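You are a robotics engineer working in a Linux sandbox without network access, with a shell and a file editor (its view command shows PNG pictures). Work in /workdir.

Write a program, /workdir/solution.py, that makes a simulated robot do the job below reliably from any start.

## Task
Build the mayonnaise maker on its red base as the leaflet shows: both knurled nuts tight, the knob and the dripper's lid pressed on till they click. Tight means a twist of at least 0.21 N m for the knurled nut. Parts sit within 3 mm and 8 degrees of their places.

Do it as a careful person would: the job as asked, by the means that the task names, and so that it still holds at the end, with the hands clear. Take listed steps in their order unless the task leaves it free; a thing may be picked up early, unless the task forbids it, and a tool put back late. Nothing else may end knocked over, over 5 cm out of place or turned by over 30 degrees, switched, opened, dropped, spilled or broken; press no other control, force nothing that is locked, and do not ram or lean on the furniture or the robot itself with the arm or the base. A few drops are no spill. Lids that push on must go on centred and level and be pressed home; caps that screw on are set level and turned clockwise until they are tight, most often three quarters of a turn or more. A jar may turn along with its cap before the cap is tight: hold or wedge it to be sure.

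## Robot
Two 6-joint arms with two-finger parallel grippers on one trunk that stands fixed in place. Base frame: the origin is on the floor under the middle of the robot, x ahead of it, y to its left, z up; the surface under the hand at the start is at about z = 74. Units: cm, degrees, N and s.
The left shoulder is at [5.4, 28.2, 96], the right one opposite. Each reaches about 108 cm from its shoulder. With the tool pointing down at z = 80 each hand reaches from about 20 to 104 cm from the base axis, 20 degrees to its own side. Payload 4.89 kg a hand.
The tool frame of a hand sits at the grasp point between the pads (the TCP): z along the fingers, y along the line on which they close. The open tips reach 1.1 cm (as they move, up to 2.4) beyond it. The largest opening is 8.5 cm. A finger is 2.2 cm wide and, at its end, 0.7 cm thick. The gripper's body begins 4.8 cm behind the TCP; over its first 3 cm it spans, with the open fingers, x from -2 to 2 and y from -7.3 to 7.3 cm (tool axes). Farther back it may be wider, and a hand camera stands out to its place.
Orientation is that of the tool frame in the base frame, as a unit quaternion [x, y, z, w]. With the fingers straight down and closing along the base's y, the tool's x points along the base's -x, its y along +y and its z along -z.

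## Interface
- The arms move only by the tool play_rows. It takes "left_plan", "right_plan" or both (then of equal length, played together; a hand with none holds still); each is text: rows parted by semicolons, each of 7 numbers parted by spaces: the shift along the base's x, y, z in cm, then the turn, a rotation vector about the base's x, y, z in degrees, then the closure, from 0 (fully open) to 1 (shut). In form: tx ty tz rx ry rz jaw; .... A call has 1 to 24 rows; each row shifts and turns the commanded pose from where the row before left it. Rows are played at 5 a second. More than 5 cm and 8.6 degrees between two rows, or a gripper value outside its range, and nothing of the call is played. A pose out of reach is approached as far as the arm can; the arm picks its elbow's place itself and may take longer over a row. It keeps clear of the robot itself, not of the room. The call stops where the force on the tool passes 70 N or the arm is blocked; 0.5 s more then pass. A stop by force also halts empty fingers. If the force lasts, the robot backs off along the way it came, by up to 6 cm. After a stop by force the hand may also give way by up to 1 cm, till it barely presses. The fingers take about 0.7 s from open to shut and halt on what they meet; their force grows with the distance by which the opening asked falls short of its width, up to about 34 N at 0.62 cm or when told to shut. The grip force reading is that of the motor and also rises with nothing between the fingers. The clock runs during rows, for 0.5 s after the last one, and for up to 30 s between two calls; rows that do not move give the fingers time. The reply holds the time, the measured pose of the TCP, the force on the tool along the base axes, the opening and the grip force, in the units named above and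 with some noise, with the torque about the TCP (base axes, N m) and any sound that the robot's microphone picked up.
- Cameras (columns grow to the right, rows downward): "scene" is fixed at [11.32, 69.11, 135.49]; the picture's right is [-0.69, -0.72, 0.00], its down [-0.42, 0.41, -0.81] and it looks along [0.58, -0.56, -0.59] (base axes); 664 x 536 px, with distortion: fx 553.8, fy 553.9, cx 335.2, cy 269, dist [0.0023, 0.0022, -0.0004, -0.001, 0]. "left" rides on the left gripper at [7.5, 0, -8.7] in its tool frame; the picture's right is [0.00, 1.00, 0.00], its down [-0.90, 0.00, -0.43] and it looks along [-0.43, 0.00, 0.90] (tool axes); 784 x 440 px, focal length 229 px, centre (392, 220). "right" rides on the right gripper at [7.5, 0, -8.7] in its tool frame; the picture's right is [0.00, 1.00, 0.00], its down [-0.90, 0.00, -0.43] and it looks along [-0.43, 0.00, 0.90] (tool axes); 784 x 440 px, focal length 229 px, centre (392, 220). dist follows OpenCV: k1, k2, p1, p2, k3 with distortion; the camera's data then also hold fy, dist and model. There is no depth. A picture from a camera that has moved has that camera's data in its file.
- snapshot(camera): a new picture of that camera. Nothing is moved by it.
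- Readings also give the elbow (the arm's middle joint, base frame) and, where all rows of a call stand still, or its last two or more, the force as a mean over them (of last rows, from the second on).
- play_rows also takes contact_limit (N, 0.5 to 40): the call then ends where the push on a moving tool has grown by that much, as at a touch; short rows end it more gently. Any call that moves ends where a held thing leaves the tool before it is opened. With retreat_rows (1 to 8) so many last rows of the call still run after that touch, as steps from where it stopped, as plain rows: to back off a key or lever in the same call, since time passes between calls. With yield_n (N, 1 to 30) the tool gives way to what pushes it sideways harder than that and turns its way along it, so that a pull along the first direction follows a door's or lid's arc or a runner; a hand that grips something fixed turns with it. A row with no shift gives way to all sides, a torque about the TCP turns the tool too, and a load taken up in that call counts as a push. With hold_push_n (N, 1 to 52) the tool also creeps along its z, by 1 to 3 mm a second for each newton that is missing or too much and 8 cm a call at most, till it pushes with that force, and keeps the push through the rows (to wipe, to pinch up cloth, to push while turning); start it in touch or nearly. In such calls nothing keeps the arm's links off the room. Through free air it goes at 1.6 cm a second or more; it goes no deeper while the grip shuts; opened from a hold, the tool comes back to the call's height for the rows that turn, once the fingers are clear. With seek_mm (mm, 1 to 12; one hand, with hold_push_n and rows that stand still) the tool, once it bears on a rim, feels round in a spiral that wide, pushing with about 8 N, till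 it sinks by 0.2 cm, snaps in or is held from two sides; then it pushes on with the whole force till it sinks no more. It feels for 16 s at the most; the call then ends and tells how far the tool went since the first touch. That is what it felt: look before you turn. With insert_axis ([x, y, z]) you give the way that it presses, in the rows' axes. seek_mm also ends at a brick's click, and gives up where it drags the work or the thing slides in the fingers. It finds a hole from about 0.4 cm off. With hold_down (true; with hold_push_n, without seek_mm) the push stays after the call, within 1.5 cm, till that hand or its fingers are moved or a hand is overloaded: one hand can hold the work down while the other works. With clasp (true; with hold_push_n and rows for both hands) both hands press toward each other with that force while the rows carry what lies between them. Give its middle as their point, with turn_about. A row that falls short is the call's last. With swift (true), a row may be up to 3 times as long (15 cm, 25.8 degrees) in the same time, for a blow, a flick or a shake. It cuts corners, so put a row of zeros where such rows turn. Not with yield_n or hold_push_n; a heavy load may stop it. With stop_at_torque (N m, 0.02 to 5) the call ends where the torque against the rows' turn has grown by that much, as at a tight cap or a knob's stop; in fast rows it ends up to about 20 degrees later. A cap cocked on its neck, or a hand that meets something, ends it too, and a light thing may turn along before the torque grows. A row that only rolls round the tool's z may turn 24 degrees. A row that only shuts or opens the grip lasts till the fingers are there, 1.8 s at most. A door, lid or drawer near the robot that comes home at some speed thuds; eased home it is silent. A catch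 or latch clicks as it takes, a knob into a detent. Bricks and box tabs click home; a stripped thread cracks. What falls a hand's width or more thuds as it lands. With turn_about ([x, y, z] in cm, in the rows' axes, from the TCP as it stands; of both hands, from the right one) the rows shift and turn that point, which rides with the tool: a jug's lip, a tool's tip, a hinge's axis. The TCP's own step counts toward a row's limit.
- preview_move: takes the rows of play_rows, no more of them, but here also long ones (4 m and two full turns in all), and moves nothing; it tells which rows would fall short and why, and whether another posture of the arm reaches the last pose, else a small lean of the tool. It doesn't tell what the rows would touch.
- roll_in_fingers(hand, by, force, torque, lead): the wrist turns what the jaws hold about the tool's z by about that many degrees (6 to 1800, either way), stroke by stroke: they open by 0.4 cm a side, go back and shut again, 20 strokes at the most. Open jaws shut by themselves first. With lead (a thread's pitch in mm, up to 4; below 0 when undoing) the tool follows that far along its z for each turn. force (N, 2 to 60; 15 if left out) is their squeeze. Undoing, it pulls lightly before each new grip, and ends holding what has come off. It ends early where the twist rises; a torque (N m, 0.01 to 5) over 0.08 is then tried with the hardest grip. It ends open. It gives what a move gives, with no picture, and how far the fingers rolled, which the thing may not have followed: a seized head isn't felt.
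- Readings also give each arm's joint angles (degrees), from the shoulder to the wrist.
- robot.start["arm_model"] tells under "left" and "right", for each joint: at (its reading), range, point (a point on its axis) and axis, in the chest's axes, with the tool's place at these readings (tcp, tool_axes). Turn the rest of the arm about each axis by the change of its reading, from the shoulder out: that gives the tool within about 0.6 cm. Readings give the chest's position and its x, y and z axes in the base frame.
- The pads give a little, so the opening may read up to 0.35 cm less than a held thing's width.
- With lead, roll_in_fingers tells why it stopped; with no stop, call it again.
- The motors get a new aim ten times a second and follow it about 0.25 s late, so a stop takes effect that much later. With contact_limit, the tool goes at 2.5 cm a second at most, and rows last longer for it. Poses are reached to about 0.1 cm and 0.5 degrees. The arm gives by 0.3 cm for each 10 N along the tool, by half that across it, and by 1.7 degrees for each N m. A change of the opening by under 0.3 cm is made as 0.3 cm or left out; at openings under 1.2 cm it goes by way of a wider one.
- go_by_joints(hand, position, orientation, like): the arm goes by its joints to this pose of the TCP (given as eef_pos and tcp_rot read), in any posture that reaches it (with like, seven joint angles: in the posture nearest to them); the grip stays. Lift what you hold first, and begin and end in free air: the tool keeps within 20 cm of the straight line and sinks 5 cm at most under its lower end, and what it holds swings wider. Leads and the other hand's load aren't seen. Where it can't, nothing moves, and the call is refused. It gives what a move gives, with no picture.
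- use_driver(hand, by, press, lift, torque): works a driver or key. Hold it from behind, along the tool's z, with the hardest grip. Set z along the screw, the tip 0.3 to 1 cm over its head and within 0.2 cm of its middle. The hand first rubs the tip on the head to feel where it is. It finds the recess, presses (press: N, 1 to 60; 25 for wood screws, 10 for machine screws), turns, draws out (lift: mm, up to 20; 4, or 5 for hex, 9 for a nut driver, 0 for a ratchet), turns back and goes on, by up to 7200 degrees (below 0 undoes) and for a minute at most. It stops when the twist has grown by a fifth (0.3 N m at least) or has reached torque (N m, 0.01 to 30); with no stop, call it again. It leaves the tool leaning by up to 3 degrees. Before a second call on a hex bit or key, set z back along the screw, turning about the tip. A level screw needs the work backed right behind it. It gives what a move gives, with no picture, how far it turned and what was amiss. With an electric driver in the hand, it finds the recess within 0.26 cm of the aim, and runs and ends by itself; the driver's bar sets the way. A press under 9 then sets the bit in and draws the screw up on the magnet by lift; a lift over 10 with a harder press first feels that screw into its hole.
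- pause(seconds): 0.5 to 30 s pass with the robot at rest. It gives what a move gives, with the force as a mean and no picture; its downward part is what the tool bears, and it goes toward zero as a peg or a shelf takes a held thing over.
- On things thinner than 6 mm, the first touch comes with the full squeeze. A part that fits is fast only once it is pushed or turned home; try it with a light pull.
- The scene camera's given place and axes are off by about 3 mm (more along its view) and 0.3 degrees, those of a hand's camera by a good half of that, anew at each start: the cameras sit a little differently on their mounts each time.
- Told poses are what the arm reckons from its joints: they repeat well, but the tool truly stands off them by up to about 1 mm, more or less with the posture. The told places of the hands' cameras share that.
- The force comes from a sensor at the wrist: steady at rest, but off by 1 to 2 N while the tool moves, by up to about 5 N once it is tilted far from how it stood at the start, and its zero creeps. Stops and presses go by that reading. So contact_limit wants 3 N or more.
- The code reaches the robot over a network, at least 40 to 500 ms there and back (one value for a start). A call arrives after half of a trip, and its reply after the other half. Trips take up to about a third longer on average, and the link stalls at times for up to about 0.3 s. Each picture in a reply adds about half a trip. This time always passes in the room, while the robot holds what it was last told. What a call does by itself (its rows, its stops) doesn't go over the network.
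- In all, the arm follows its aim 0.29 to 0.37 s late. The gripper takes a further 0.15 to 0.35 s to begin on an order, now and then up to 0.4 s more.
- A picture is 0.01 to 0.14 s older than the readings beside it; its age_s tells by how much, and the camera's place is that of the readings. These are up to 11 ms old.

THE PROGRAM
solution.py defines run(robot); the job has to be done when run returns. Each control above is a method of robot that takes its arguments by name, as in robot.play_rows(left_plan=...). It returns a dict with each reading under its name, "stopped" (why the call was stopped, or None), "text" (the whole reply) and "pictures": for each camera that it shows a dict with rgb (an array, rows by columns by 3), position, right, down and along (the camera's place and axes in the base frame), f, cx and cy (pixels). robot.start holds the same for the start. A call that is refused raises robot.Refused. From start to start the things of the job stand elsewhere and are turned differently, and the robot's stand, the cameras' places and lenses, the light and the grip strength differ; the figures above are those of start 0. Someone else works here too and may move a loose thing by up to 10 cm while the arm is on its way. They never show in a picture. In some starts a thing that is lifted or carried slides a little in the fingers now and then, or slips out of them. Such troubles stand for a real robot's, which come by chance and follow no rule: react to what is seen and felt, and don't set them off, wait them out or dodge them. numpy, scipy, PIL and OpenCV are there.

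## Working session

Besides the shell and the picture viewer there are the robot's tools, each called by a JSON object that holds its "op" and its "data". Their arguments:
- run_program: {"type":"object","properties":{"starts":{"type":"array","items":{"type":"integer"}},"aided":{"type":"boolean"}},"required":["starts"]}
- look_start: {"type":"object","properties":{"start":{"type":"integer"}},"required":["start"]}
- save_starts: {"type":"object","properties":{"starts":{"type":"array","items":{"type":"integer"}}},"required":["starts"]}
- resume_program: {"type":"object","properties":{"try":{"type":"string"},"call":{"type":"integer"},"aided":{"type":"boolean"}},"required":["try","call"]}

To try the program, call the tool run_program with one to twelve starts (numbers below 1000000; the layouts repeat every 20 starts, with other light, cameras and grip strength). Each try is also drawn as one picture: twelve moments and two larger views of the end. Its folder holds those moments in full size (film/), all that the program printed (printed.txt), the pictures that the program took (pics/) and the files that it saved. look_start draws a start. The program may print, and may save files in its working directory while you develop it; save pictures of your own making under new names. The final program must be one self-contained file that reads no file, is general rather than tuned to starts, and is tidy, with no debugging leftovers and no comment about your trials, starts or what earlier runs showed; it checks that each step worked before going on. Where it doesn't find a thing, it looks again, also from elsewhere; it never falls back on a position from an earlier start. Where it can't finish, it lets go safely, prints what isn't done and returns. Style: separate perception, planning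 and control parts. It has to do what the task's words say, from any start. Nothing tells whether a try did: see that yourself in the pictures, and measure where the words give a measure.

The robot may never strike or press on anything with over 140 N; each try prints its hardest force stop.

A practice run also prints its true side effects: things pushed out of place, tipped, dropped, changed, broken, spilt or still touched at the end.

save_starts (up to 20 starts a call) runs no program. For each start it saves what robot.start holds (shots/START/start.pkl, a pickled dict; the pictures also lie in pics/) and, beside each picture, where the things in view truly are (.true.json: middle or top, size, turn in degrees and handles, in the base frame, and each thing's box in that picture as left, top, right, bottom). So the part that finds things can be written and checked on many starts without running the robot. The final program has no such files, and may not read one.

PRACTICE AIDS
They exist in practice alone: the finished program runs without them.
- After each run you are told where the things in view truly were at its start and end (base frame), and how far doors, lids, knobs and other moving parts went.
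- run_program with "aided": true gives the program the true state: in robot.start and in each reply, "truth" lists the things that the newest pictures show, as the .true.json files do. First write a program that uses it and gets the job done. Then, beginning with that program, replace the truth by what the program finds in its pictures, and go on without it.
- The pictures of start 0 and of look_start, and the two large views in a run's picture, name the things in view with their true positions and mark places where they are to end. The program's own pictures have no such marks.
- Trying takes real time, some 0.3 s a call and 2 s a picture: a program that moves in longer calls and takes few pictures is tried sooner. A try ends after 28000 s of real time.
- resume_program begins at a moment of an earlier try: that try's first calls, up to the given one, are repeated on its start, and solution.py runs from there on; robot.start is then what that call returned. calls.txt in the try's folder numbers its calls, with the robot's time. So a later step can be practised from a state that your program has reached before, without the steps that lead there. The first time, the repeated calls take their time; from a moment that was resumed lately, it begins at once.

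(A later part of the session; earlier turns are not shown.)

{"op": "run_program", "data": {"starts": [21,22,23,24,25,26,27,28,29,30,31,32], "aided": true}}

```text
start 21: the program ran to its end; ended at 264 s after 181 calls; force stops 0; side effects: sw deck is still touched; picture: runs/013_start21/film.png
truly, at the start (base frame, cm): mixer base middle [65.4, 13.1, 82.3], turned -97.0 degrees; mixing bowl middle [75.7, 40.3, 78.1], turned -86.0 degrees; gear deck middle [58.0, 39.3, 75.0], turned -77.0 degrees; geared beater middle [87.2, 3.5, 80.8], turned -86.0 degrees; geared beater middle [87.6, -2.5, 80.8], turned -86.0 degrees; drive gear middle [53.9, -4.2, 76.5], turned -64.0 degrees; top bridge middle [78.4, 11.7, 74.5], turned -94.0 degrees; crank arm middle [53.7, -12.0, 75.2], turned -77.0 degrees; oil dripper middle [87.9, -7.9, 85.3], turned -86.0 degrees; tall pillar middle [74.5, -17.0, 79.4], turned -88.0 degrees; short spacer middle [74.3, -7.0, 76.4], turned -88.0 degrees; tall pillar middle [74.7, -22.0, 79.4], turned -88.0 degrees; short spacer middle [74.4, -12.0, 76.4], turned -88.0 degrees; crank knob middle [41.2, -11.8, 75.6], turned -88.0 degrees; dripper lid middle [76.1, 27.9, 74.9], turned -66.0 degrees; knurled nut middle [69.3, -9.6, 76.0], turned -88.0 degrees
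truly, at the end (base frame, cm): mixer base middle [65.4, 13.1, 82.3], turned -97.0 degrees; mixing bowl middle [65.4, 13.0, 79.7], turned -127.0 degrees; gear deck middle [77.8, 3.3, 95.4], turned 165.0 degrees; geared beater middle [87.2, 3.5, 80.8], turned -86.0 degrees; geared beater middle [87.6, -2.5, 80.8], turned -86.0 degrees; drive gear middle [53.9, -4.2, 76.5], turned -64.0 degrees; top bridge middle [78.4, 11.7, 74.5], turned -94.0 degrees; crank arm middle [53.7, -12.0, 75.2], turned -77.0 degrees; tall pillar middle [66.3, 21.5, 80.4], turned -37.0 degrees; short spacer middle [74.3, -7.0, 76.4], turned -88.0 degrees; tall pillar middle [64.3, 4.7, 80.4], turned -37.0 degrees; short spacer middle [74.4, -12.0, 76.4], turned -88.0 degrees; crank knob middle [41.2, -11.8, 75.6], turned -88.0 degrees; dripper lid middle [76.1, 27.9, 74.9], turned -66.0 degrees; knurled nut middle [69.3, -9.6, 76.0], turned -88.0 degrees; knurled nut middle [69.5, -17.6, 76.0], turned -88.0 degrees
cal unreachable right (-3, 10, 106)
['base', 'bowl', 'deck', 'beater', 'beater', 'gear', 'bridge', 'crank', 'dripper', 'pillar', 'spacer', 'pillar', 'spacer', 'knob', 'lid', 'nut']
== bowl left t 64.7 pitch 0 yaw 4 -> -37 at 
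MOVED at hover bowl [75.7 40.3 74. ] {'name': 'mixing bowl', 'centre': [69.5, 47.6, 78.1], 'size': [11.2, 11.0, 8.2], 'yaw': -85.0, 'tilt': 0, 'foot_top_z': [74.0, 82.2]}
== bowl left t 73.6 pitch 0 yaw 5 -> -37 at 
  SLIP lifted bowl tool [-0.   -0.07  0.36] world [ 0.01 -0.07 -0.36] tilt 0 yaw -2.0002093952634965 w 0.47 []
  foot -0.06
  done [0.1  0.01 0.  ] yaw -30 tilt 0
== pillar right t 113.0 pitch 20 yaw 2 -> 53 at 
  SLIP lifted pillar tool [ 0.3  -0.    1.05] world [ 0.07  0.   -1.09] tilt 1 yaw -1.0222626853537662 w 1.8 []
  foot 0.02
  done [ 0.05 -0.13 -0.05] yaw 60 tilt 0
== pillar right t 164.7 pitch 20 yaw 2 -> 53 at 
  foot 0.02
  done [-0.03 -0.07 -0.05] yaw 60 tilt 0
== deck left t 222.0 pitch 0 yaw -77 -> -97 at 
SETBACK the left hand did not get to where it was sent ht_width: 3.2
right_finger_force: 0.1
right_joint angles: [-26.5, -19.9, 0.0, 124.4, 104.6, 89.9, -26.6]
right_elbow: [-6.61, -34.9, 136.0]
left joints allow a turn about the tool's z of: [0.0, -350.0]
chest position: [0.01, 0.0, 95.99]
chest axes: [[1.0, 0.0, 0.0], [0.0, 1.0, 0.0], [0.0, 0.0, 1.0]] []
[]
the left hand did not get to where it was sent
heard []

start 22: the program ran to its end; ended at 539 s after 354 calls; force stops 0; side effects: none; picture: runs/013_start22/film.png
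truly, at the start (base frame, cm): mixer base middle [66.2, 11.0, 82.3], turned -91.0 degrees; mixing bowl middle [74.6, 41.3, 78.1], turned -76.0 degrees; gear deck middle [50.1, 35.6, 75.0], turned -123.0 degrees; geared beater middle [92.3, -5.3, 80.8], turned -121.0 degrees; geared beater middle [89.3, -10.5, 80.8], turned -121.0 degrees; drive gear middle [50.7, -1.9, 76.5], turned -70.0 degrees; top bridge middle [79.2, 11.4, 74.5], turned -92.0 degrees; crank arm middle [52.0, -15.2, 75.2], turned -97.0 degrees; oil dripper middle [86.5, -15.2, 85.3], turned -121.0 degrees; tall pillar middle [71.9, -14.4, 79.4], turned -86.0 degrees; short spacer middle [71.2, -4.4, 76.4], turned -86.0 degrees; tall pillar middle [72.3, -19.4, 79.4], turned -86.0 degrees; short spacer middle [71.5, -9.4, 76.4], turned -86.0 degrees; crank knob middle [59.2, -11.7, 75.6], turned -75.0 degrees; dripper lid middle [78.8, 26.5, 74.9], turned -82.0 degrees; knurled nut middle [66.4, -7.3, 76.0], turned -86.0 degrees
truly, at the end (base frame, cm): mixer base middle [66.2, 11.0, 82.3], turned -91.0 degrees; mixing bowl middle [66.1, 11.0, 79.7], turned -106.0 degrees; gear deck middle [66.1, 11.0, 85.7], turned -91.0 degrees; geared beater middle [65.1, 13.2, 82.7], turned -115.0 degrees; geared beater middle [65.1, 8.8, 82.7], turned -90.0 degrees; drive gear middle [68.5, 11.0, 88.4], turned -87.0 degrees; top bridge middle [79.2, 11.4, 74.5], turned -92.0 degrees; crank arm middle [52.0, -15.2, 75.2], turned -97.0 degrees; oil dripper middle [86.5, -15.2, 85.3], turned -121.0 degrees; short spacer middle [66.4, 19.5, 87.1], turned -114.0 degrees; tall pillar middle [66.2, 2.5, 80.4], turned -31.0 degrees; short spacer middle [66.2, 2.5, 87.1], turned -76.0 degrees; crank knob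 middle [59.2, -11.7, 75.6], turned -75.0 degrees; dripper lid middle [78.8, 26.5, 74.9], turned -82.0 degrees; knurled nut middle [66.4, -7.3, 76.0], turned -86.0 degrees; knurled nut middle [67.0, -15.3, 76.0], turned -86.0 degrees
cal unreachable right (-3, 10, 106)
['base', 'bowl', 'deck', 'beater', 'beater', 'gear', 'bridge', 'crank', 'dripper', 'pillar', 'spacer', 'pillar', 'spacer', 'knob', 'lid', 'nut']
== bowl left t 68.2 pitch 0 yaw -1 -> -31 at 
  foot 0.01
  done [ 0.  -0.1  0. ] yaw -15 tilt 0
== pillar right t 115.8 pitch 20 yaw 19 -> 59 at 
  foot -0.02
  done [-0.    0.05 -0.05] yaw 45 tilt 0
== pillar right t 166.4 pitch 20 yaw 4 -> 59 at 
  STUCK pillar 4.14 above [1.5 0.4 0.1]
  foot -0.00
  done [-0.    0.15 -0.05] yaw 60 tilt 0
== deck left t 227.3 pitch 0 yaw 57 -> 89 at 
  foot 0.05
  done [ 0.    0.   -0.05] yaw 0 tilt 0
== beater right t 277.5 pitch 20 yaw 14 -> 14 at 
  foot 0.14
  done [ 0.02 -0.04  0.12] yaw -30 tilt 0
== beater right t 321.0 pitch 10 yaw 44 -> 74 at 
  foot 0.05
  done [0.02 0.14 0.12] yaw 0 tilt 0
== gear left t 372.3 pitch 0 yaw -25 -> -46 at 
  wiggle 4 0.09000257291867797
  foot 0.09
  done [-0.04  0.1   0.  ] yaw 4 tilt 0
== spacer right t 416.3 pitch 10 yaw 64 -> 44 at 
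  foot 0.02
  done [-0.    0.05 -0.05] yaw -23 tilt 0
== spacer right t 459.0 pitch 0 yaw 19 -> 29 at 
  STUCK spacer 4.52 above [ 2.3  1.6 -0.5]
  SLIP stuck spacer tool [ 0.07  0.02 -0.13] world [-0.07 -0.02  0.13] tilt 2 yaw -7.0 w 1.69 []
  SLIP backed spacer tool [-0.05 -0.05  0.04] world [ 0.07 -0.01 -0.04] tilt 2 yaw -0.14494005424127465 w 1.69 []
  foot 0.05
  done [-0.    0.15 -0.05] yaw 15 tilt 0
== bridge left t 510.8 pitch 0 yaw -92 -> -91 at [-0.   0.9]
SETBACK the left hand did not get to where it was sent idth: 3.17
right_finger_force: 0.1
right_joint angles: [-26.2, -19.6, 0.0, 124.1, 104.4, 90.1, -26.4]
right_elbow: [-6.49, -35.13, 136.01]
left joints allow a turn about the tool's z of: [0.0, -350.0]
chest position: [-0.02, 0.02, 96.0]
chest axes: [[1.0, 0.0, 0.0], [0.0, 1.0, 0.0], [0.0, 0.0, 1.0]] []
[]
the left hand did not get to where it was sent
heard []

start 23: the program ran to its end; ended at 955 s after 566 calls; force stops 0; side effects: none; picture: runs/013_start23/film.png
truly, at the start (base frame, cm): mixer base middle [61.7, 11.7, 82.3], turned -89.0 degrees; mixing bowl middle [75.5, 39.5, 78.1], turned -80.0 degrees; gear deck middle [59.0, 36.5, 75.0], turned -88.0 degrees; geared beater middle [80.2, -7.1, 80.8], turned -64.0 degrees; geared beater middle [82.8, -12.5, 80.8], turned -64.0 degrees; drive gear middle [50.0, 3.9, 76.5], turned -99.0 degrees; top bridge middle [78.1, 12.5, 74.5], turned -86.0 degrees; crank arm middle [52.5, -11.0, 75.2], turned -82.0 degrees; oil dripper middle [85.3, -17.4, 85.3], turned -64.0 degrees; tall pillar middle [71.5, -13.6, 79.4], turned -92.0 degrees; short spacer middle [71.9, -3.6, 76.4], turned -92.0 degrees; tall pillar middle [71.3, -18.6, 79.4], turned -92.0 degrees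; short spacer middle [71.7, -8.6, 76.4], turned -92.0 degrees; crank knob middle [54.7, -23.8, 75.6], turned -109.0 degrees; dripper lid middle [79.9, 26.2, 74.9], turned -81.0 degrees; knurled nut middle [66.8, -5.9, 76.0], turned -92.0 degrees
truly, at the end (base frame, cm): mixer base middle [61.6, 11.7, 82.3], turned -89.0 degrees; mixing bowl middle [61.7, 11.7, 79.7], turned -119.0 degrees; gear deck middle [61.5, 11.7, 85.7], turned -89.0 degrees; geared beater middle [60.4, 14.0, 82.7], turned -55.0 degrees; geared beater middle [60.5, 9.5, 82.7], turned 2.0 degrees; drive gear middle [63.8, 11.8, 88.4], turned -85.0 degrees; top bridge middle [62.5, 11.7, 88.9], turned -89.0 degrees; crank arm middle [64.1, 10.1, 90.7], turned -84.0 degrees; oil dripper middle [57.3, 11.6, 87.2], turned -74.0 degrees; tall pillar middle [61.4, 20.1, 80.4], turned -49.0 degrees; tall pillar middle [61.9, 3.2, 80.4], turned -48.0 degrees; short spacer middle [61.8, 3.2, 87.1], turned -74.0 degrees; crank knob middle [64.2, 8.3, 92.1], turned -54.0 degrees; dripper lid middle [57.3, 11.6, 90.7], turned -89.0 degrees; knurled nut middle [61.4, 20.2, 90.2], turned -128.0 degrees; knurled nut middle [66.5, -13.9, 76.0], turned -92.0 degrees
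cal unreachable right (-3, 10, 106)
['base', 'bowl', 'deck', 'beater', 'beater', 'gear', 'bridge', 'crank', 'dripper', 'pillar', 'spacer', 'pillar', 'spacer', 'knob', 'lid', 'nut']
== bowl left t 63.8 pitch 0 yaw 10 -> -29 at 
  foot -0.07
  done [0. 0. 0.] yaw -30 tilt 0
== pillar right t 106.8 pitch 20 yaw 13 -> 61 at 
  foot 0.02
  done [ 0.1  -0.15 -0.05] yaw 40 tilt 0
== pillar right t 154.1 pitch 20 yaw 13 -> 61 at 
  foot 0.06
  done [ 0.    0.05 -0.05] yaw 40 tilt 0
== deck left t 209.0 pitch 0 yaw -88 -> -89 at 
  foot -0.04
  done [-0.    0.   -0.05] yaw 0 tilt 0
== beater right t 254.8 pitch 10 yaw 11 -> 16 at 
  foot 0.13
  done [-0.02  0.04  0.12] yaw 30 tilt 0
== beater right t 292.3 pitch 10 yaw -4 -> 61 at 
  foot 0.10
  done [-0.02  0.06  0.12] yaw 90 tilt 0
== gear right t 335.6 pitch 0 yaw 36 -> 46 at 
  SLIP lifted gear tool [-0.02 -0.01  0.33] world [ 0.02  0.01 -0.33] tilt 0 yaw -0.00018225708087982184 w 1.36 []
  wiggle 4 0.05990938474515417
  foot 0.06
  done [ 0.04 -0.    0.  ] yaw 4 tilt 0
== spacer left t 381.3 pitch 0 yaw -2 -> -14 at 
  foot 0.02
  done [-0.   -0.05 -0.05] yaw -15 tilt 0
== spacer right t 426.4 pitch 0 yaw 13 -> 31 at 
  foot 0.04
  done [ 0.    0.05 -0.05] yaw 14 tilt 0
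== bridge left t 471.2 pitch 0 yaw -86 -> -89 at [0.  0.9]
  foot 0.03
  done [ 0.02 -0.    0.  ] yaw 0 tilt 5
== nut left t 511.0 pitch 0 yaw -2 -> -14 at 
  STUCK nut 0.33 above [-0.1 -0.2  0.3]
  STUCK nut 0.52 above [0.  0.3 0.9]
  STUCK nut 0.46 above [-0.5 -0.9  0.5]
  foot 0.05
  twist 11 [0.24, 0.19, 0.17, 0.22, 0.18, 0.11, 0.1, 0.14, 0.08, -0.03, 0.19, 0.2] foot 89.48986910016211
  done [-0.   -0.15  0.  ] yaw -39 tilt 0
NOT FOUND nut
== dripper right t 752.7 pitch 0 yaw 11 -> 1 at 
  foot 0.08
  done [-0.07  0.    0.05] yaw 15 tilt 0
== lid left t 796.9 pitch 0 yaw -6 -> -14 at 
  foot -0.01
  done [ 0.1  -0.03  0.15] yaw -15 tilt 0
  pressed 18 ['heard: snap']
== crank left t 853.5 pitch 0 yaw -82 -> -85 at 
  foot 0.05
  done [-0.04  0.06 -0.05] yaw 0 tilt 3
== knob right t 895.6 pitch 0 yaw 11 -> 65 at 
  foot -0.04
  done [ 0.05 -0.06  0.1 ] yaw 31 tilt 3
  pressed 12 ['heard: snap']
heard ['heard: snap', 'heard: snap']

start 24: the program ran to its end; ended at 264 s after 172 calls; force stops 0; side effects: sw deck is still touched; picture: runs/013_start24/film.png
truly, at the start (base frame, cm): mixer base middle [62.4, 12.0, 82.3], turned -92.0 degrees; mixing bowl middle [76.4, 37.6, 78.1], turned -92.0 degrees; gear deck middle [53.8, 38.8, 75.0], turned -67.0 degrees; geared beater middle [83.5, -7.7, 80.8], turned -67.0 degrees; geared beater middle [85.9, -13.3, 80.8], turned -67.0 degrees; drive gear middle [49.1, 5.0, 76.5], turned -111.0 degrees; top bridge middle [76.7, 11.4, 74.5], turned -81.0 degrees; crank arm middle [53.0, -4.3, 75.2], turned -121.0 degrees; oil dripper middle [88.0, -18.3, 85.3], turned -67.0 degrees; tall pillar middle [68.6, -13.7, 79.4], turned -90.0 degrees; short spacer middle [68.6, -3.7, 76.4], turned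 -90.0 degrees; tall pillar middle [68.7, -18.7, 79.4], turned -90.0 degrees; short spacer middle [68.6, -8.7, 76.4], turned -90.0 degrees; crank knob middle [52.1, -13.7, 75.6], turned -63.0 degrees; dripper lid middle [67.7, 26.2, 74.9], turned -77.0 degrees; knurled nut middle [63.6, -6.2, 76.0], turned -90.0 degrees
truly, at the end (base frame, cm): mixer base middle [62.4, 12.0, 82.3], turned -92.0 degrees; mixing bowl middle [62.4, 12.0, 79.7], turned -122.0 degrees; gear deck middle [75.1, 2.8, 95.3], turned 163.0 degrees; geared beater middle [83.5, -7.7, 80.8], turned -67.0 degrees; geared beater middle [85.9, -13.3, 80.8], turned -67.0 degrees; drive gear middle [49.1, 5.0, 76.5], turned -111.0 degrees; top bridge middle [76.7, 11.4, 74.5], turned -81.0 degrees; crank arm middle [53.0, -4.3, 75.2], turned -121.0 degrees; oil dripper middle [88.0, -18.3, 85.3], turned -67.0 degrees; tall pillar middle [62.7, 20.4, 80.4], turned -47.0 degrees; short spacer middle [68.6, -3.7, 76.4], turned -90.0 degrees; tall pillar middle [62.1, 3.5, 80.4], turned -47.0 degrees; short spacer middle [68.6, -8.7, 76.4], turned -90.0 degrees; crank knob middle [52.1, -13.7, 75.6], turned -63.0 degrees; dripper lid middle [67.7, 26.2, 74.9], turned -77.0 degrees; knurled nut middle [63.6, -6.2, 76.0], turned -90.0 degrees
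cal unreachable right (-3, 10, 106)
['base', 'bowl', 'deck', 'beater', 'beater', 'gear', 'bridge', 'crank', 'dripper', 'pillar', 'spacer', 'pillar', 'spacer', 'knob', 'lid', 'nut']
== bowl left t 67.9 pitch 0 yaw -2 -> -32 at 
  foot -0.03
  done [0. 0. 0.] yaw -30 tilt 0
== pillar right t 113.6 pitch 20 yaw 15 -> 58 at 
  foot 0.03
  done [ 0.09  0.01 -0.05] yaw 45 tilt 0
== pillar right t 161.3 pitch 20 yaw 15 -> 58 at 
  foot -0.04
  done [ 0.01 -0.   -0.05] yaw 45 tilt 0
== deck left t 219.1 pitch 0 yaw -67 -> -92 at 
SETBACK the left hand did not get to where it was sent t_width: 3.17
right_finger_force: 0.2
right_joint angles: [-26.6, -19.7, 0.0, 124.2, 104.5, 90.0, -26.8]
right_elbow: [-6.48, -35.0, 136.02]
left joints allow a turn about the tool's z of: [0.0, -350.0]
chest position: [0.01, 0.0, 96.0]
chest axes: [[1.0, 0.0, 0.0], [0.0, 1.0, 0.0], [0.0, 0.0, 1.0]] []
[]
the left hand did not get to where it was sent
heard []

start 25: the program ran to its end; ended at 575 s after 350 calls; force stops 0; side effects: none; picture: runs/013_start25/film.png
truly, at the start (base frame, cm): mixer base middle [60.5, 13.8, 82.3], turned -92.0 degrees; mixing bowl middle [75.7, 41.6, 78.1], turned -76.0 degrees; gear deck middle [55.8, 37.8, 75.0], turned -112.0 degrees; geared beater middle [78.4, -8.8, 80.8], turned -73.0 degrees; geared beater middle [80.2, -14.5, 80.8], turned -73.0 degrees; drive gear middle [47.2, -2.4, 76.5], turned -78.0 degrees; top bridge middle [76.6, 8.6, 74.5], turned -102.0 degrees; crank arm middle [49.7, -12.1, 75.2], turned -105.0 degrees; oil dripper middle [81.8, -19.8, 85.3], turned -73.0 degrees; tall pillar middle [69.1, -16.8, 79.4], turned -92.0 degrees; short spacer middle [69.4, -6.8, 76.4], turned -92.0 degrees; tall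 pillar middle [68.9, -21.8, 79.4], turned -92.0 degrees; short spacer middle [69.2, -11.8, 76.4], turned -92.0 degrees; crank knob middle [50.7, -20.6, 75.6], turned -112.0 degrees; dripper lid middle [70.5, 28.4, 74.9], turned -58.0 degrees; knurled nut middle [64.3, -9.1, 76.0], turned -92.0 degrees
truly, at the end (base frame, cm): mixer base middle [60.5, 13.8, 82.3], turned -92.0 degrees; mixing bowl middle [60.6, 13.8, 79.7], turned -107.0 degrees; gear deck middle [60.3, 13.8, 85.7], turned -92.0 degrees; geared beater middle [59.4, 16.1, 82.7], turned -30.0 degrees; geared beater middle [59.2, 11.7, 82.7], turned 29.0 degrees; drive gear middle [62.7, 13.7, 88.4], turned -88.0 degrees; top bridge middle [76.6, 8.6, 74.5], turned -102.0 degrees; crank arm middle [49.7, -12.1, 75.2], turned -105.0 degrees; oil dripper middle [81.8, -19.8, 85.3], turned -73.0 degrees; short spacer middle [60.8, 22.3, 87.1], turned -63.0 degrees; tall pillar middle [60.3, 5.4, 80.4], turned -48.0 degrees; short spacer middle [60.2, 5.3, 87.1], turned -78.0 degrees; crank knob middle [50.7, -20.6, 75.6], turned -112.0 degrees; dripper lid middle [70.5, 28.4, 74.9], turned -58.0 degrees; knurled nut middle [64.3, -9.1, 76.0], turned -92.0 degrees; knurled nut middle [64.0, -17.1, 76.0], turned -92.0 degrees
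cal unreachable right (-3, 10, 106)
['base', 'bowl', 'deck', 'beater', 'beater', 'gear', 'bridge', 'crank', 'dripper', 'pillar', 'spacer', 'pillar', 'spacer', 'knob', 'lid', 'nut']
== bowl left t 73.2 pitch 0 yaw -1 -> -32 at 
  foot -0.04
  done [-0.   0.1  0. ] yaw -15 tilt 0
== pillar right t 124.1 pitch 20 yaw 13 -> 58 at 
  foot 0.02
  done [-0.01  0.   -0.05] yaw 45 tilt 0
== pillar right t 175.8 pitch 20 yaw 13 -> 58 at 
  STUCK pillar 8.92 above [ 0.2  0.9 -1. ]
  foot -0.01
  done [-0.1   0.09 -0.05] yaw 44 tilt 0
== deck left t 243.5 pitch 0 yaw 68 -> 88 at 
  foot 0.05
  done [ 0.01  0.   -0.05] yaw 0 tilt 0
== beater right t 290.1 pitch 0 yaw 17 -> 58 at 
  foot 0.06
  done [ 0.04 -0.08  0.12] yaw 60 tilt 0
== beater right t 337.9 pitch 0 yaw -28 -> 73 at 
  foot 0.11
  done [-0.06 -0.03  0.12] yaw 120 tilt 0
== gear right t 384.9 pitch 0 yaw 12 -> -2 at 
  wiggle 4 0.06996595682430495
  foot 0.07
  SLIP down gear tool [ 0.05 -0.02  0.07] world [-0.05 -0.02 -0.07] tilt 2 yaw 0.8757258418790883 w 1.39 []
  done [0.02 0.   0.  ] yaw 4 tilt 0
== spacer left t 439.4 pitch 0 yaw -32 -> -2 at 
  foot -0.05
  done [-0.01  0.   -0.05] yaw 29 tilt 0
== spacer right t 491.2 pitch 0 yaw 13 -> 28 at 
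  foot 0.02
  done [ 0.01 -0.   -0.05] yaw 14 tilt 0
== bridge left t 545.2 pitch 0 yaw -102 -> -92 at [-0.   0.9]
SETBACK the left hand did not get to where it was sent ht_width: 3.2
right_finger_force: 0.0
right_joint angles: [-26.5, -19.8, 0.0, 124.3, 104.5, 90.2, -26.7]
right_elbow: [-6.6, -34.92, 136.0]
left joints allow a turn about the tool's z of: [0.0, -350.0]
chest position: [0.0, -0.0, 96.01]
chest axes: [[1.0, 0.0, 0.0], [0.0, 1.0, 0.0], [0.0, 0.0, 1.0]] []
[]
the left hand did not get to where it was sent
heard []

start 26: the program ran to its end; ended at 267 s after 170 calls; force stops 0; side effects: none; picture: runs/013_start26/film.png
truly, at the start (base frame, cm): mixer base middle [63.0, 10.9, 82.3], turned -78.0 degrees; mixing bowl middle [75.6, 41.5, 78.1], turned -94.0 degrees; gear deck middle [56.9, 38.8, 75.0], turned -101.0 degrees; geared beater middle [83.4, -11.3, 80.8], turned -115.0 degrees; geared beater middle [80.9, -16.7, 80.8], turned -115.0 degrees; drive gear middle [49.7, 0.5, 76.5], turned -91.0 degrees; top bridge middle [78.3, 10.2, 74.5], turned -96.0 degrees; crank arm middle [56.3, -15.0, 75.2], turned -71.0 degrees; oil dripper middle [78.5, -21.7, 85.3], turned -115.0 degrees; tall pillar middle [69.0, -18.8, 79.4], turned -91.0 degrees; short spacer middle [69.3, -8.8, 76.4], turned -91.0 degrees; tall pillar middle [68.9, -23.8, 79.4], turned -91.0 degrees; short spacer middle [69.1, -13.8, 76.4], turned -91.0 degrees; crank knob middle [48.1, -17.5, 75.6], turned -75.0 degrees; dripper lid middle [69.7, 31.3, 74.9], turned -96.0 degrees; knurled nut middle [64.2, -11.2, 76.0], turned -91.0 degrees
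truly, at the end (base frame, cm): mixer base middle [63.0, 10.9, 82.3], turned -78.0 degrees; mixing bowl middle [63.0, 10.8, 79.7], turned -123.0 degrees; gear deck middle [56.9, 38.8, 75.0], turned -101.0 degrees; geared beater middle [80.9, -16.7, 80.8], turned -115.0 degrees; drive gear middle [49.7, 0.5, 76.5], turned -91.0 degrees; top bridge middle [78.3, 10.2, 74.5], turned -96.0 degrees; crank arm middle [56.3, -15.0, 75.2], turned -71.0 degrees; oil dripper middle [78.5, -21.7, 85.3], turned -115.0 degrees; tall pillar middle [61.2, 19.1, 80.4], turned -94.0 degrees; short spacer middle [69.3, -8.8, 76.4], turned -91.0 degrees; tall pillar middle [64.7, 2.6, 80.4], turned -18.0 degrees; short spacer middle [69.1, -13.8, 76.4], turned -91.0 degrees; crank knob middle [48.1, -17.5, 75.6], turned -75.0 degrees; dripper lid middle [69.7, 31.3, 74.9], turned -96.0 degrees; knurled nut middle [64.2, -11.2, 76.0], turned -91.0 degrees; knurled nut middle [64.0, -19.2, 76.0], turned -91.0 degrees
cal unreachable right (-3, 10, 106)
['base', 'bowl', 'deck', 'beater', 'beater', 'gear', 'bridge', 'crank', 'dripper', 'pillar', 'spacer', 'pillar', 'spacer', 'knob', 'lid', 'nut']
== bowl left t 70.1 pitch 0 yaw 11 -> -18 at 
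  foot 0.05
  done [ 0.1  -0.02  0.  ] yaw -45 tilt 0
== pillar left t 114.9 pitch 20 yaw -31 -> -33 at 
  foot 0.02
  done [ 0.1  -0.06 -0.05] yaw -16 tilt 0
== pillar right t 175.9 pitch 20 yaw -1 -> 72 at 
  foot 0.02
  done [-0.03 -0.06 -0.05] yaw 60 tilt 0
== deck left t 233.8 pitch 0 yaw -101 -> -78 at 
SETBACK the left hand did not get to where it was sent _width: 3.18
right_finger_force: 0.0
right_joint angles: [-26.5, -19.8, 0.0, 124.2, 104.3, 90.0, -26.4]
right_elbow: [-6.6, -34.91, 136.0]
left joints allow a turn about the tool's z of: [0.0, -350.0]
chest position: [0.01, 0.01, 96.01]
chest axes: [[1.0, 0.0, 0.0], [0.0, 1.0, 0.0], [0.0, 0.0, 1.0]] []
[]
the left hand did not get to where it was sent
heard []

start 27: the program ran to its end; ended at 156 s after 100 calls; force stops 0; side effects: none; picture: runs/013_start27/film.png
truly, at the start (base frame, cm): mixer base middle [62.6, 12.2, 82.3], turned -81.0 degrees; mixing bowl middle [74.6, 40.8, 78.1], turned -102.0 degrees; gear deck middle [59.5, 37.0, 75.0], turned -99.0 degrees; geared beater middle [83.2, -11.1, 80.8], turned -104.0 degrees; geared beater middle [81.7, -16.9, 80.8], turned -104.0 degrees; drive gear middle [46.4, 0.5, 76.5], turned -99.0 degrees; top bridge middle [78.3, 11.9, 74.5], turned -91.0 degrees; crank arm middle [55.3, -12.2, 75.2], turned -102.0 degrees; oil dripper middle [80.4, -22.2, 85.3], turned -104.0 degrees; tall pillar middle [69.8, -15.2, 79.4], turned -102.0 degrees; short spacer middle [71.8, -5.5, 76.4], turned -102.0 degrees; tall pillar middle [68.8, -20.1, 79.4], turned -102.0 degrees; short spacer middle [70.8, -10.3, 76.4], turned -102.0 degrees; crank knob middle [51.2, -23.4, 75.6], turned -68.0 degrees; dripper lid middle [74.8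, 28.6, 74.9], turned -117.0 degrees; knurled nut middle [66.4, -6.9, 76.0], turned -102.0 degrees
truly, at the end (base frame, cm): mixer base middle [62.6, 12.2, 82.3], turned -81.0 degrees; mixing bowl middle [62.6, 12.2, 79.7], turned -125.0 degrees; gear deck middle [59.5, 37.0, 75.0], turned -99.0 degrees; geared beater middle [83.2, -11.1, 80.8], turned -104.0 degrees; geared beater middle [81.7, -16.9, 80.8], turned -104.0 degrees; drive gear middle [46.4, 0.5, 76.5], turned -99.0 degrees; top bridge middle [78.3, 11.9, 74.5], turned -91.0 degrees; crank arm middle [55.3, -12.2, 75.2], turned -102.0 degrees; oil dripper middle [80.4, -22.2, 85.3], turned -104.0 degrees; tall pillar middle [69.8, -15.2, 79.4], turned -110.0 degrees; short spacer middle [71.8, -5.5, 76.4], turned -102.0 degrees; tall pillar middle [68.8, -20.1, 79.4], turned -102.0 degrees; short spacer middle [70.8, -10.3, 76.4], turned -102.0 degrees; crank knob middle [51.2, -23.4, 75.6], turned -68.0 degrees; dripper lid middle [74.8, 28.6, 74.9], turned -117.0 degrees; knurled nut middle [66.4, -6.9, 76.0], turned -102.0 degrees
cal unreachable right (-3, 10, 106)
['base', 'bowl', 'deck', 'beater', 'beater', 'gear', 'bridge', 'crank', 'dripper', 'pillar', 'spacer', 'pillar', 'spacer', 'knob', 'lid', 'nut']
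== bowl left t 69.6 pitch 0 yaw 3 -> -21 at 
MOVED at hover bowl [74.6 40.8 74. ] {'name': 'mixing bowl', 'centre': [78.8, 36.0, 78.1], 'size': [11.2, 11.0, 8.2], 'yaw': -101.0, 'tilt': 0, 'foot_top_z': [74.0, 82.2]}
== bowl left t 82.3 pitch 0 yaw 4 -> -21 at 
  foot 0.00
  done [-0.  0.  0.] yaw -44 tilt 0
== pillar right t 132.0 pitch 20 yaw 3 -> 69 at 
SETBACK stopped in row 5 (right hand): the held thing left the tool; the commanded pose is now the measured one _elbow: [26.31, -36.49, 132.91]
right joints allow a turn about the tool's z of: [160.0, -180.0]
chest position: [0.01, -0.0, 96.01]
chest axes: [[1.0, 0.0, 0.0], [0.0, 1.0, 0.0], [0.0, 0.0, 1.0]]
stopped in row 5 (right hand): the held thing left the tool; the commanded pose is now the measured one []
[]
[{'name': 'tall pillar', 'centre': [69.8, -15.2, 79.4], 'size': [1.8, 1.8, 8.5], 'yaw': -110.0, 'tilt': 0, 'foot_top_z': [75.2, 83.7]}, {'name': 'tall pillar', 'centre': [68.8, -20.1, 79.4], 'size': [1.8, 1.8, 8.5], 'yaw': -102.0, 'tilt': 0, 'foot_top_z': [75.2, 83.7]}]
heard []

start 28: the program ran to its end; ended at 305 s after 166 calls; force stops 0; side effects: none; picture: runs/013_start28/film.png
truly, at the start (base frame, cm): mixer base middle [62.8, 11.8, 82.3], turned -81.0 degrees; mixing bowl middle [74.6, 40.7, 78.1], turned -99.0 degrees; gear deck middle [57.4, 36.3, 75.0], turned -100.0 degrees; geared beater middle [89.8, -8.0, 80.8], turned -111.0 degrees; geared beater middle [87.7, -13.7, 80.8], turned -111.0 degrees; drive gear middle [47.8, -3.4, 76.5], turned -84.0 degrees; top bridge middle [77.5, 14.3, 74.5], turned -77.0 degrees; crank arm middle [50.2, -17.6, 75.2], turned -89.0 degrees; oil dripper middle [85.8, -18.8, 85.3], turned -111.0 degrees; tall pillar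 middle [69.8, -18.0, 79.4], turned -100.0 degrees; short spacer middle [71.4, -8.1, 76.4], turned -100.0 degrees; tall pillar middle [68.9, -22.9, 79.4], turned -100.0 degrees; short spacer middle [70.6, -13.1, 76.4], turned -100.0 degrees; crank knob middle [49.5, -10.9, 75.6], turned -112.0 degrees; dripper lid middle [71.0, 30.7, 74.9], turned -82.0 degrees; knurled nut middle [66.1, -9.8, 76.0], turned -100.0 degrees
truly, at the end (base frame, cm): mixer base middle [62.8, 11.8, 82.3], turned -81.0 degrees; mixing bowl middle [62.9, 11.8, 79.7], turned -126.0 degrees; gear deck middle [57.4, 36.3, 75.0], turned -100.0 degrees; geared beater middle [89.8, -8.0, 80.8], turned -111.0 degrees; geared beater middle [87.7, -13.7, 80.8], turned -111.0 degrees; drive gear middle [47.8, -3.4, 76.5], turned -84.0 degrees; top bridge middle [77.5, 14.3, 74.5], turned -77.0 degrees; crank arm middle [50.2, -17.6, 75.2], turned -89.0 degrees; oil dripper middle [85.8, -18.8, 85.3], turned -111.0 degrees; tall pillar middle [61.5, 20.2, 80.4], turned -42.0 degrees; short spacer middle [71.4, -8.1, 76.4], turned -100.0 degrees; tall pillar middle [64.1, 3.5, 80.4], turned -43.0 degrees; short spacer middle [70.6, -13.1, 76.4], turned -100.0 degrees; crank knob middle [49.5, -10.9, 75.6], turned -112.0 degrees; dripper lid middle [71.0, 30.7, 74.9], turned -82.0 degrees; knurled nut middle [66.1, -9.7, 76.0], turned -100.0 degrees
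cal unreachable right (-3, 10, 106)
['base', 'bowl', 'deck', 'beater', 'beater', 'gear', 'bridge', 'crank', 'dripper', 'pillar', 'spacer', 'pillar', 'spacer', 'knob', 'lid', 'nut']
== bowl left t 80.5 pitch 0 yaw 6 -> -21 at 
  foot -0.07
  done [0.02 0.1  0.  ] yaw -45 tilt 0
== pillar right t 138.5 pitch 20 yaw 5 -> 69 at 
  foot -0.05
  done [ 0.    0.03 -0.05] yaw 39 tilt 0
== pillar right t 195.8 pitch 20 yaw 5 -> 69 at 
  foot -0.03
  done [-0.1  -0.01 -0.05] yaw 38 tilt 0
== deck left t 265.2 pitch 0 yaw -100 -> -81 at 
SETBACK the left hand did not get to where it was sent t_width: 3.2
right_finger_force: 0.0
right_joint angles: [-26.3, -19.9, 0.0, 124.3, 104.5, 90.2, -26.2]
right_elbow: [-6.61, -34.99, 136.0]
left joints allow a turn about the tool's z of: [0.0, -350.0]
chest position: [0.01, 0.01, 96.0]
chest axes: [[1.0, 0.0, 0.0], [0.0, 1.0, 0.0], [0.0, 0.0, 1.0]] []
[]
the left hand did not get to where it was sent
heard []

start 29: the program ran to its end; ended at 870 s after 530 calls; force stops 0; side effects: sw crank is still touched; picture: runs/013_start29/film.png
truly, at the start (base frame, cm): mixer base middle [62.1, 10.8, 82.3], turned -90.0 degrees; mixing bowl middle [75.2, 38.2, 78.1], turned -98.0 degrees; gear deck middle [55.2, 37.1, 75.0], turned -80.0 degrees; geared beater middle [76.9, -8.3, 80.8], turned -87.0 degrees; geared beater middle [77.3, -14.3, 80.8], turned -87.0 degrees; drive gear middle [46.5, 6.1, 76.5], turned -107.0 degrees; top bridge middle [76.8, 14.3, 74.5], turned -72.0 degrees; crank arm middle [58.3, -12.8, 75.2], turned -61.0 degrees; oil dripper middle [77.6, -19.8, 85.3], turned -87.0 degrees; tall pillar middle [69.8, -15.0, 79.4], turned -90.0 degrees; short spacer middle [69.8, -5.0, 76.4],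 turned -90.0 degrees; tall pillar middle [69.8, -20.0, 79.4], turned -90.0 degrees; short spacer middle [69.8, -10.0, 76.4], turned -90.0 degrees; crank knob middle [51.9, -25.0, 75.6], turned -123.0 degrees; dripper lid middle [73.7, 28.4, 74.9], turned -85.0 degrees; knurled nut middle [64.8, -7.5, 76.0], turned -90.0 degrees
truly, at the end (base frame, cm): mixer base middle [62.1, 10.9, 82.3], turned -90.0 degrees; mixing bowl middle [62.1, 11.0, 79.7], turned -135.0 degrees; gear deck middle [61.9, 10.8, 85.7], turned -90.0 degrees; geared beater middle [60.8, 13.0, 82.7], turned -66.0 degrees; geared beater middle [60.8, 8.7, 82.7], turned -55.0 degrees; drive gear middle [64.3, 10.8, 88.4], turned -90.0 degrees; top bridge middle [63.0, 10.9, 88.9], turned -90.0 degrees; crank arm middle [62.3, 9.9, 94.0], turned 166.0 degrees; oil dripper middle [57.7, 10.8, 87.2], turned -90.0 degrees; tall pillar middle [62.0, 19.4, 80.4], turned -31.0 degrees; tall pillar middle [62.1, 2.4, 80.4], turned -66.0 degrees; short spacer middle [62.1, 2.5, 87.1], turned -60.0 degrees; crank knob middle [51.9, -25.0, 75.6], turned -123.0 degrees; dripper lid middle [57.7, 10.8, 90.7], turned -105.0 degrees; knurled nut middle [62.1, 19.4, 90.2], turned -116.0 degrees; knurled nut middle [64.8, -15.5, 76.0], turned -90.0 degrees
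cal unreachable right (-3, 10, 106)
['base', 'bowl', 'deck', 'beater', 'beater', 'gear', 'bridge', 'crank', 'dripper', 'pillar', 'spacer', 'pillar', 'spacer', 'knob', 'lid', 'nut']
== bowl left t 63.4 pitch 0 yaw 7 -> -30 at 
  foot -0.10
  done [-0.1  0.   0. ] yaw -44 tilt 0
== pillar right t 109.5 pitch 20 yaw 15 -> 75 at 
  STUCK pillar 1.30 above [-1.3  0.  -1.1]
  STUCK pillar 1.01 above [-3.3  0.7 -2. ]
  foot 0.05
  done [-0.1  -0.1  -0.05] yaw 59 tilt 0
== pillar right t 169.5 pitch 20 yaw 15 -> 45 at 
  foot 0.06
  done [-0.1   0.   -0.05] yaw 24 tilt 0
== deck left t 225.3 pitch 0 yaw -80 -> -90 at 
  foot 0.07
  done [ 0.1   0.   -0.05] yaw 0 tilt 0
== beater right t 266.7 pitch 0 yaw 18 -> 45 at 
  foot 0.09
  done [ 0.   -0.1   0.12] yaw 30 tilt 0
== beater right t 311.0 pitch 0 yaw 48 -> 75 at 
  foot 0.09
  done [-0.1   0.    0.12] yaw 30 tilt 0
== gear left t 355.0 pitch 0 yaw -17 -> -0 at 
  foot 0.13
  done [0. 0. 0.] yaw 0 tilt 0
== spacer left t 388.4 pitch 0 yaw -0 -> -15 at 
  foot 0.03
  done [ 0.    0.   -0.05] yaw -15 tilt 0
== spacer right t 428.9 pitch 0 yaw -0 -> 30 at 
  foot -0.02
  done [-0.1   0.   -0.05] yaw 30 tilt 0
== bridge left t 472.2 pitch 0 yaw -72 -> -90 at [0.  0.9]
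  foot 0.01
  done [0.  0.1 0. ] yaw 0 tilt 7
== nut left t 508.2 pitch 0 yaw -15 -> -15 at 
  foot 0.03
  twist 11 [0.06, 0.08, 0.14, 0.2, 0.27, 0.38, 0.26, 0.37, 0.34, 0.19, 0.19, 0.24] foot 89.2401141255627
  done [0. 0. 0.] yaw -26 tilt 0
NOT FOUND nut
== dripper right t 725.5 pitch 0 yaw 3 -> -0 at 
  foot 0.03
  done [ 0.   -0.1   0.05] yaw 0 tilt 0
== lid left t 767.2 pitch 0 yaw 5 -> -15 at 
  foot 0.09
  done [0.   0.   0.15] yaw -15 tilt 0
  pressed 35 ['heard: snap']
== crank left t 819.4 pitch 0 yaw -61 -> -90 at 
MOVED at hover crank [ 57.5  -11.36  74.  ] {'name': 'crank arm', 'centre': [51.2, -15.3, 75.2], 'size': [5.0, 1.7, 2.4], 'yaw': -79.0, 'tilt': 0, 'foot_top_z': [74.0, 76.4]}
== crank left t 829.4 pitch 0 yaw -79 -> -90 at 
SETBACK the left hand did not get to where it was sent _width: 4.59
right_finger_force: 0.1
right_joint angles: [-26.5, -19.8, 0.0, 124.3, 104.5, 89.9, -26.6]
right_elbow: [-6.6, -34.91, 136.01]
left joints allow a turn about the tool's z of: [0.0, -350.0]
chest position: [0.0, 0.01, 95.98]
chest axes: [[1.0, 0.0, 0.0], [0.0, 1.0, 0.0], [0.0, 0.0, 1.0]] ['heard: snap']
['heard: snap']
the left hand did not get to where it was sent
heard ['heard: snap']

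start 30: the program ran to its end; ended at 286 s after 170 calls; force stops 0; side effects: none; picture: runs/013_start30/film.png
truly, at the start (base frame, cm): mixer base middle [63.3, 13.1, 82.3], turned -88.0 degrees; mixing bowl middle [74.0, 37.9, 78.1], turned -94.0 degrees; gear deck middle [55.6, 37.6, 75.0], turned -92.0 degrees; geared beater middle [91.0, -3.6, 80.8], turned -94.0 degrees; geared beater middle [90.6, -9.6, 80.8], turned -94.0 degrees; drive gear middle [46.9, 3.7, 76.5], turned -79.0 degrees; top bridge middle [75.3, 8.7, 74.5], turned -90.0 degrees; crank arm middle [54.8, -11.7, 75.2], turned -50.0 degrees; oil dripper middle [90.3, -15.1, 85.3], turned -94.0 degrees; tall pillar middle [72.5, -18.8, 79.4], turned -83.0 degrees; short spacer middle [71.2, -8.8, 76.4], turned -83.0 degrees; tall pillar middle [73.2, -23.7, 79.4], turned -83.0 degrees; short spacer middle [71.9, -13.8, 76.4], turned -83.0 degrees; crank knob middle [54.5, -21.3, 75.6], turned -106.0 degrees; dripper lid middle [74.3, 28.2, 74.9], turned -121.0 degrees; knurled nut middle [66.6, -12.0, 76.0], turned -83.0 degrees
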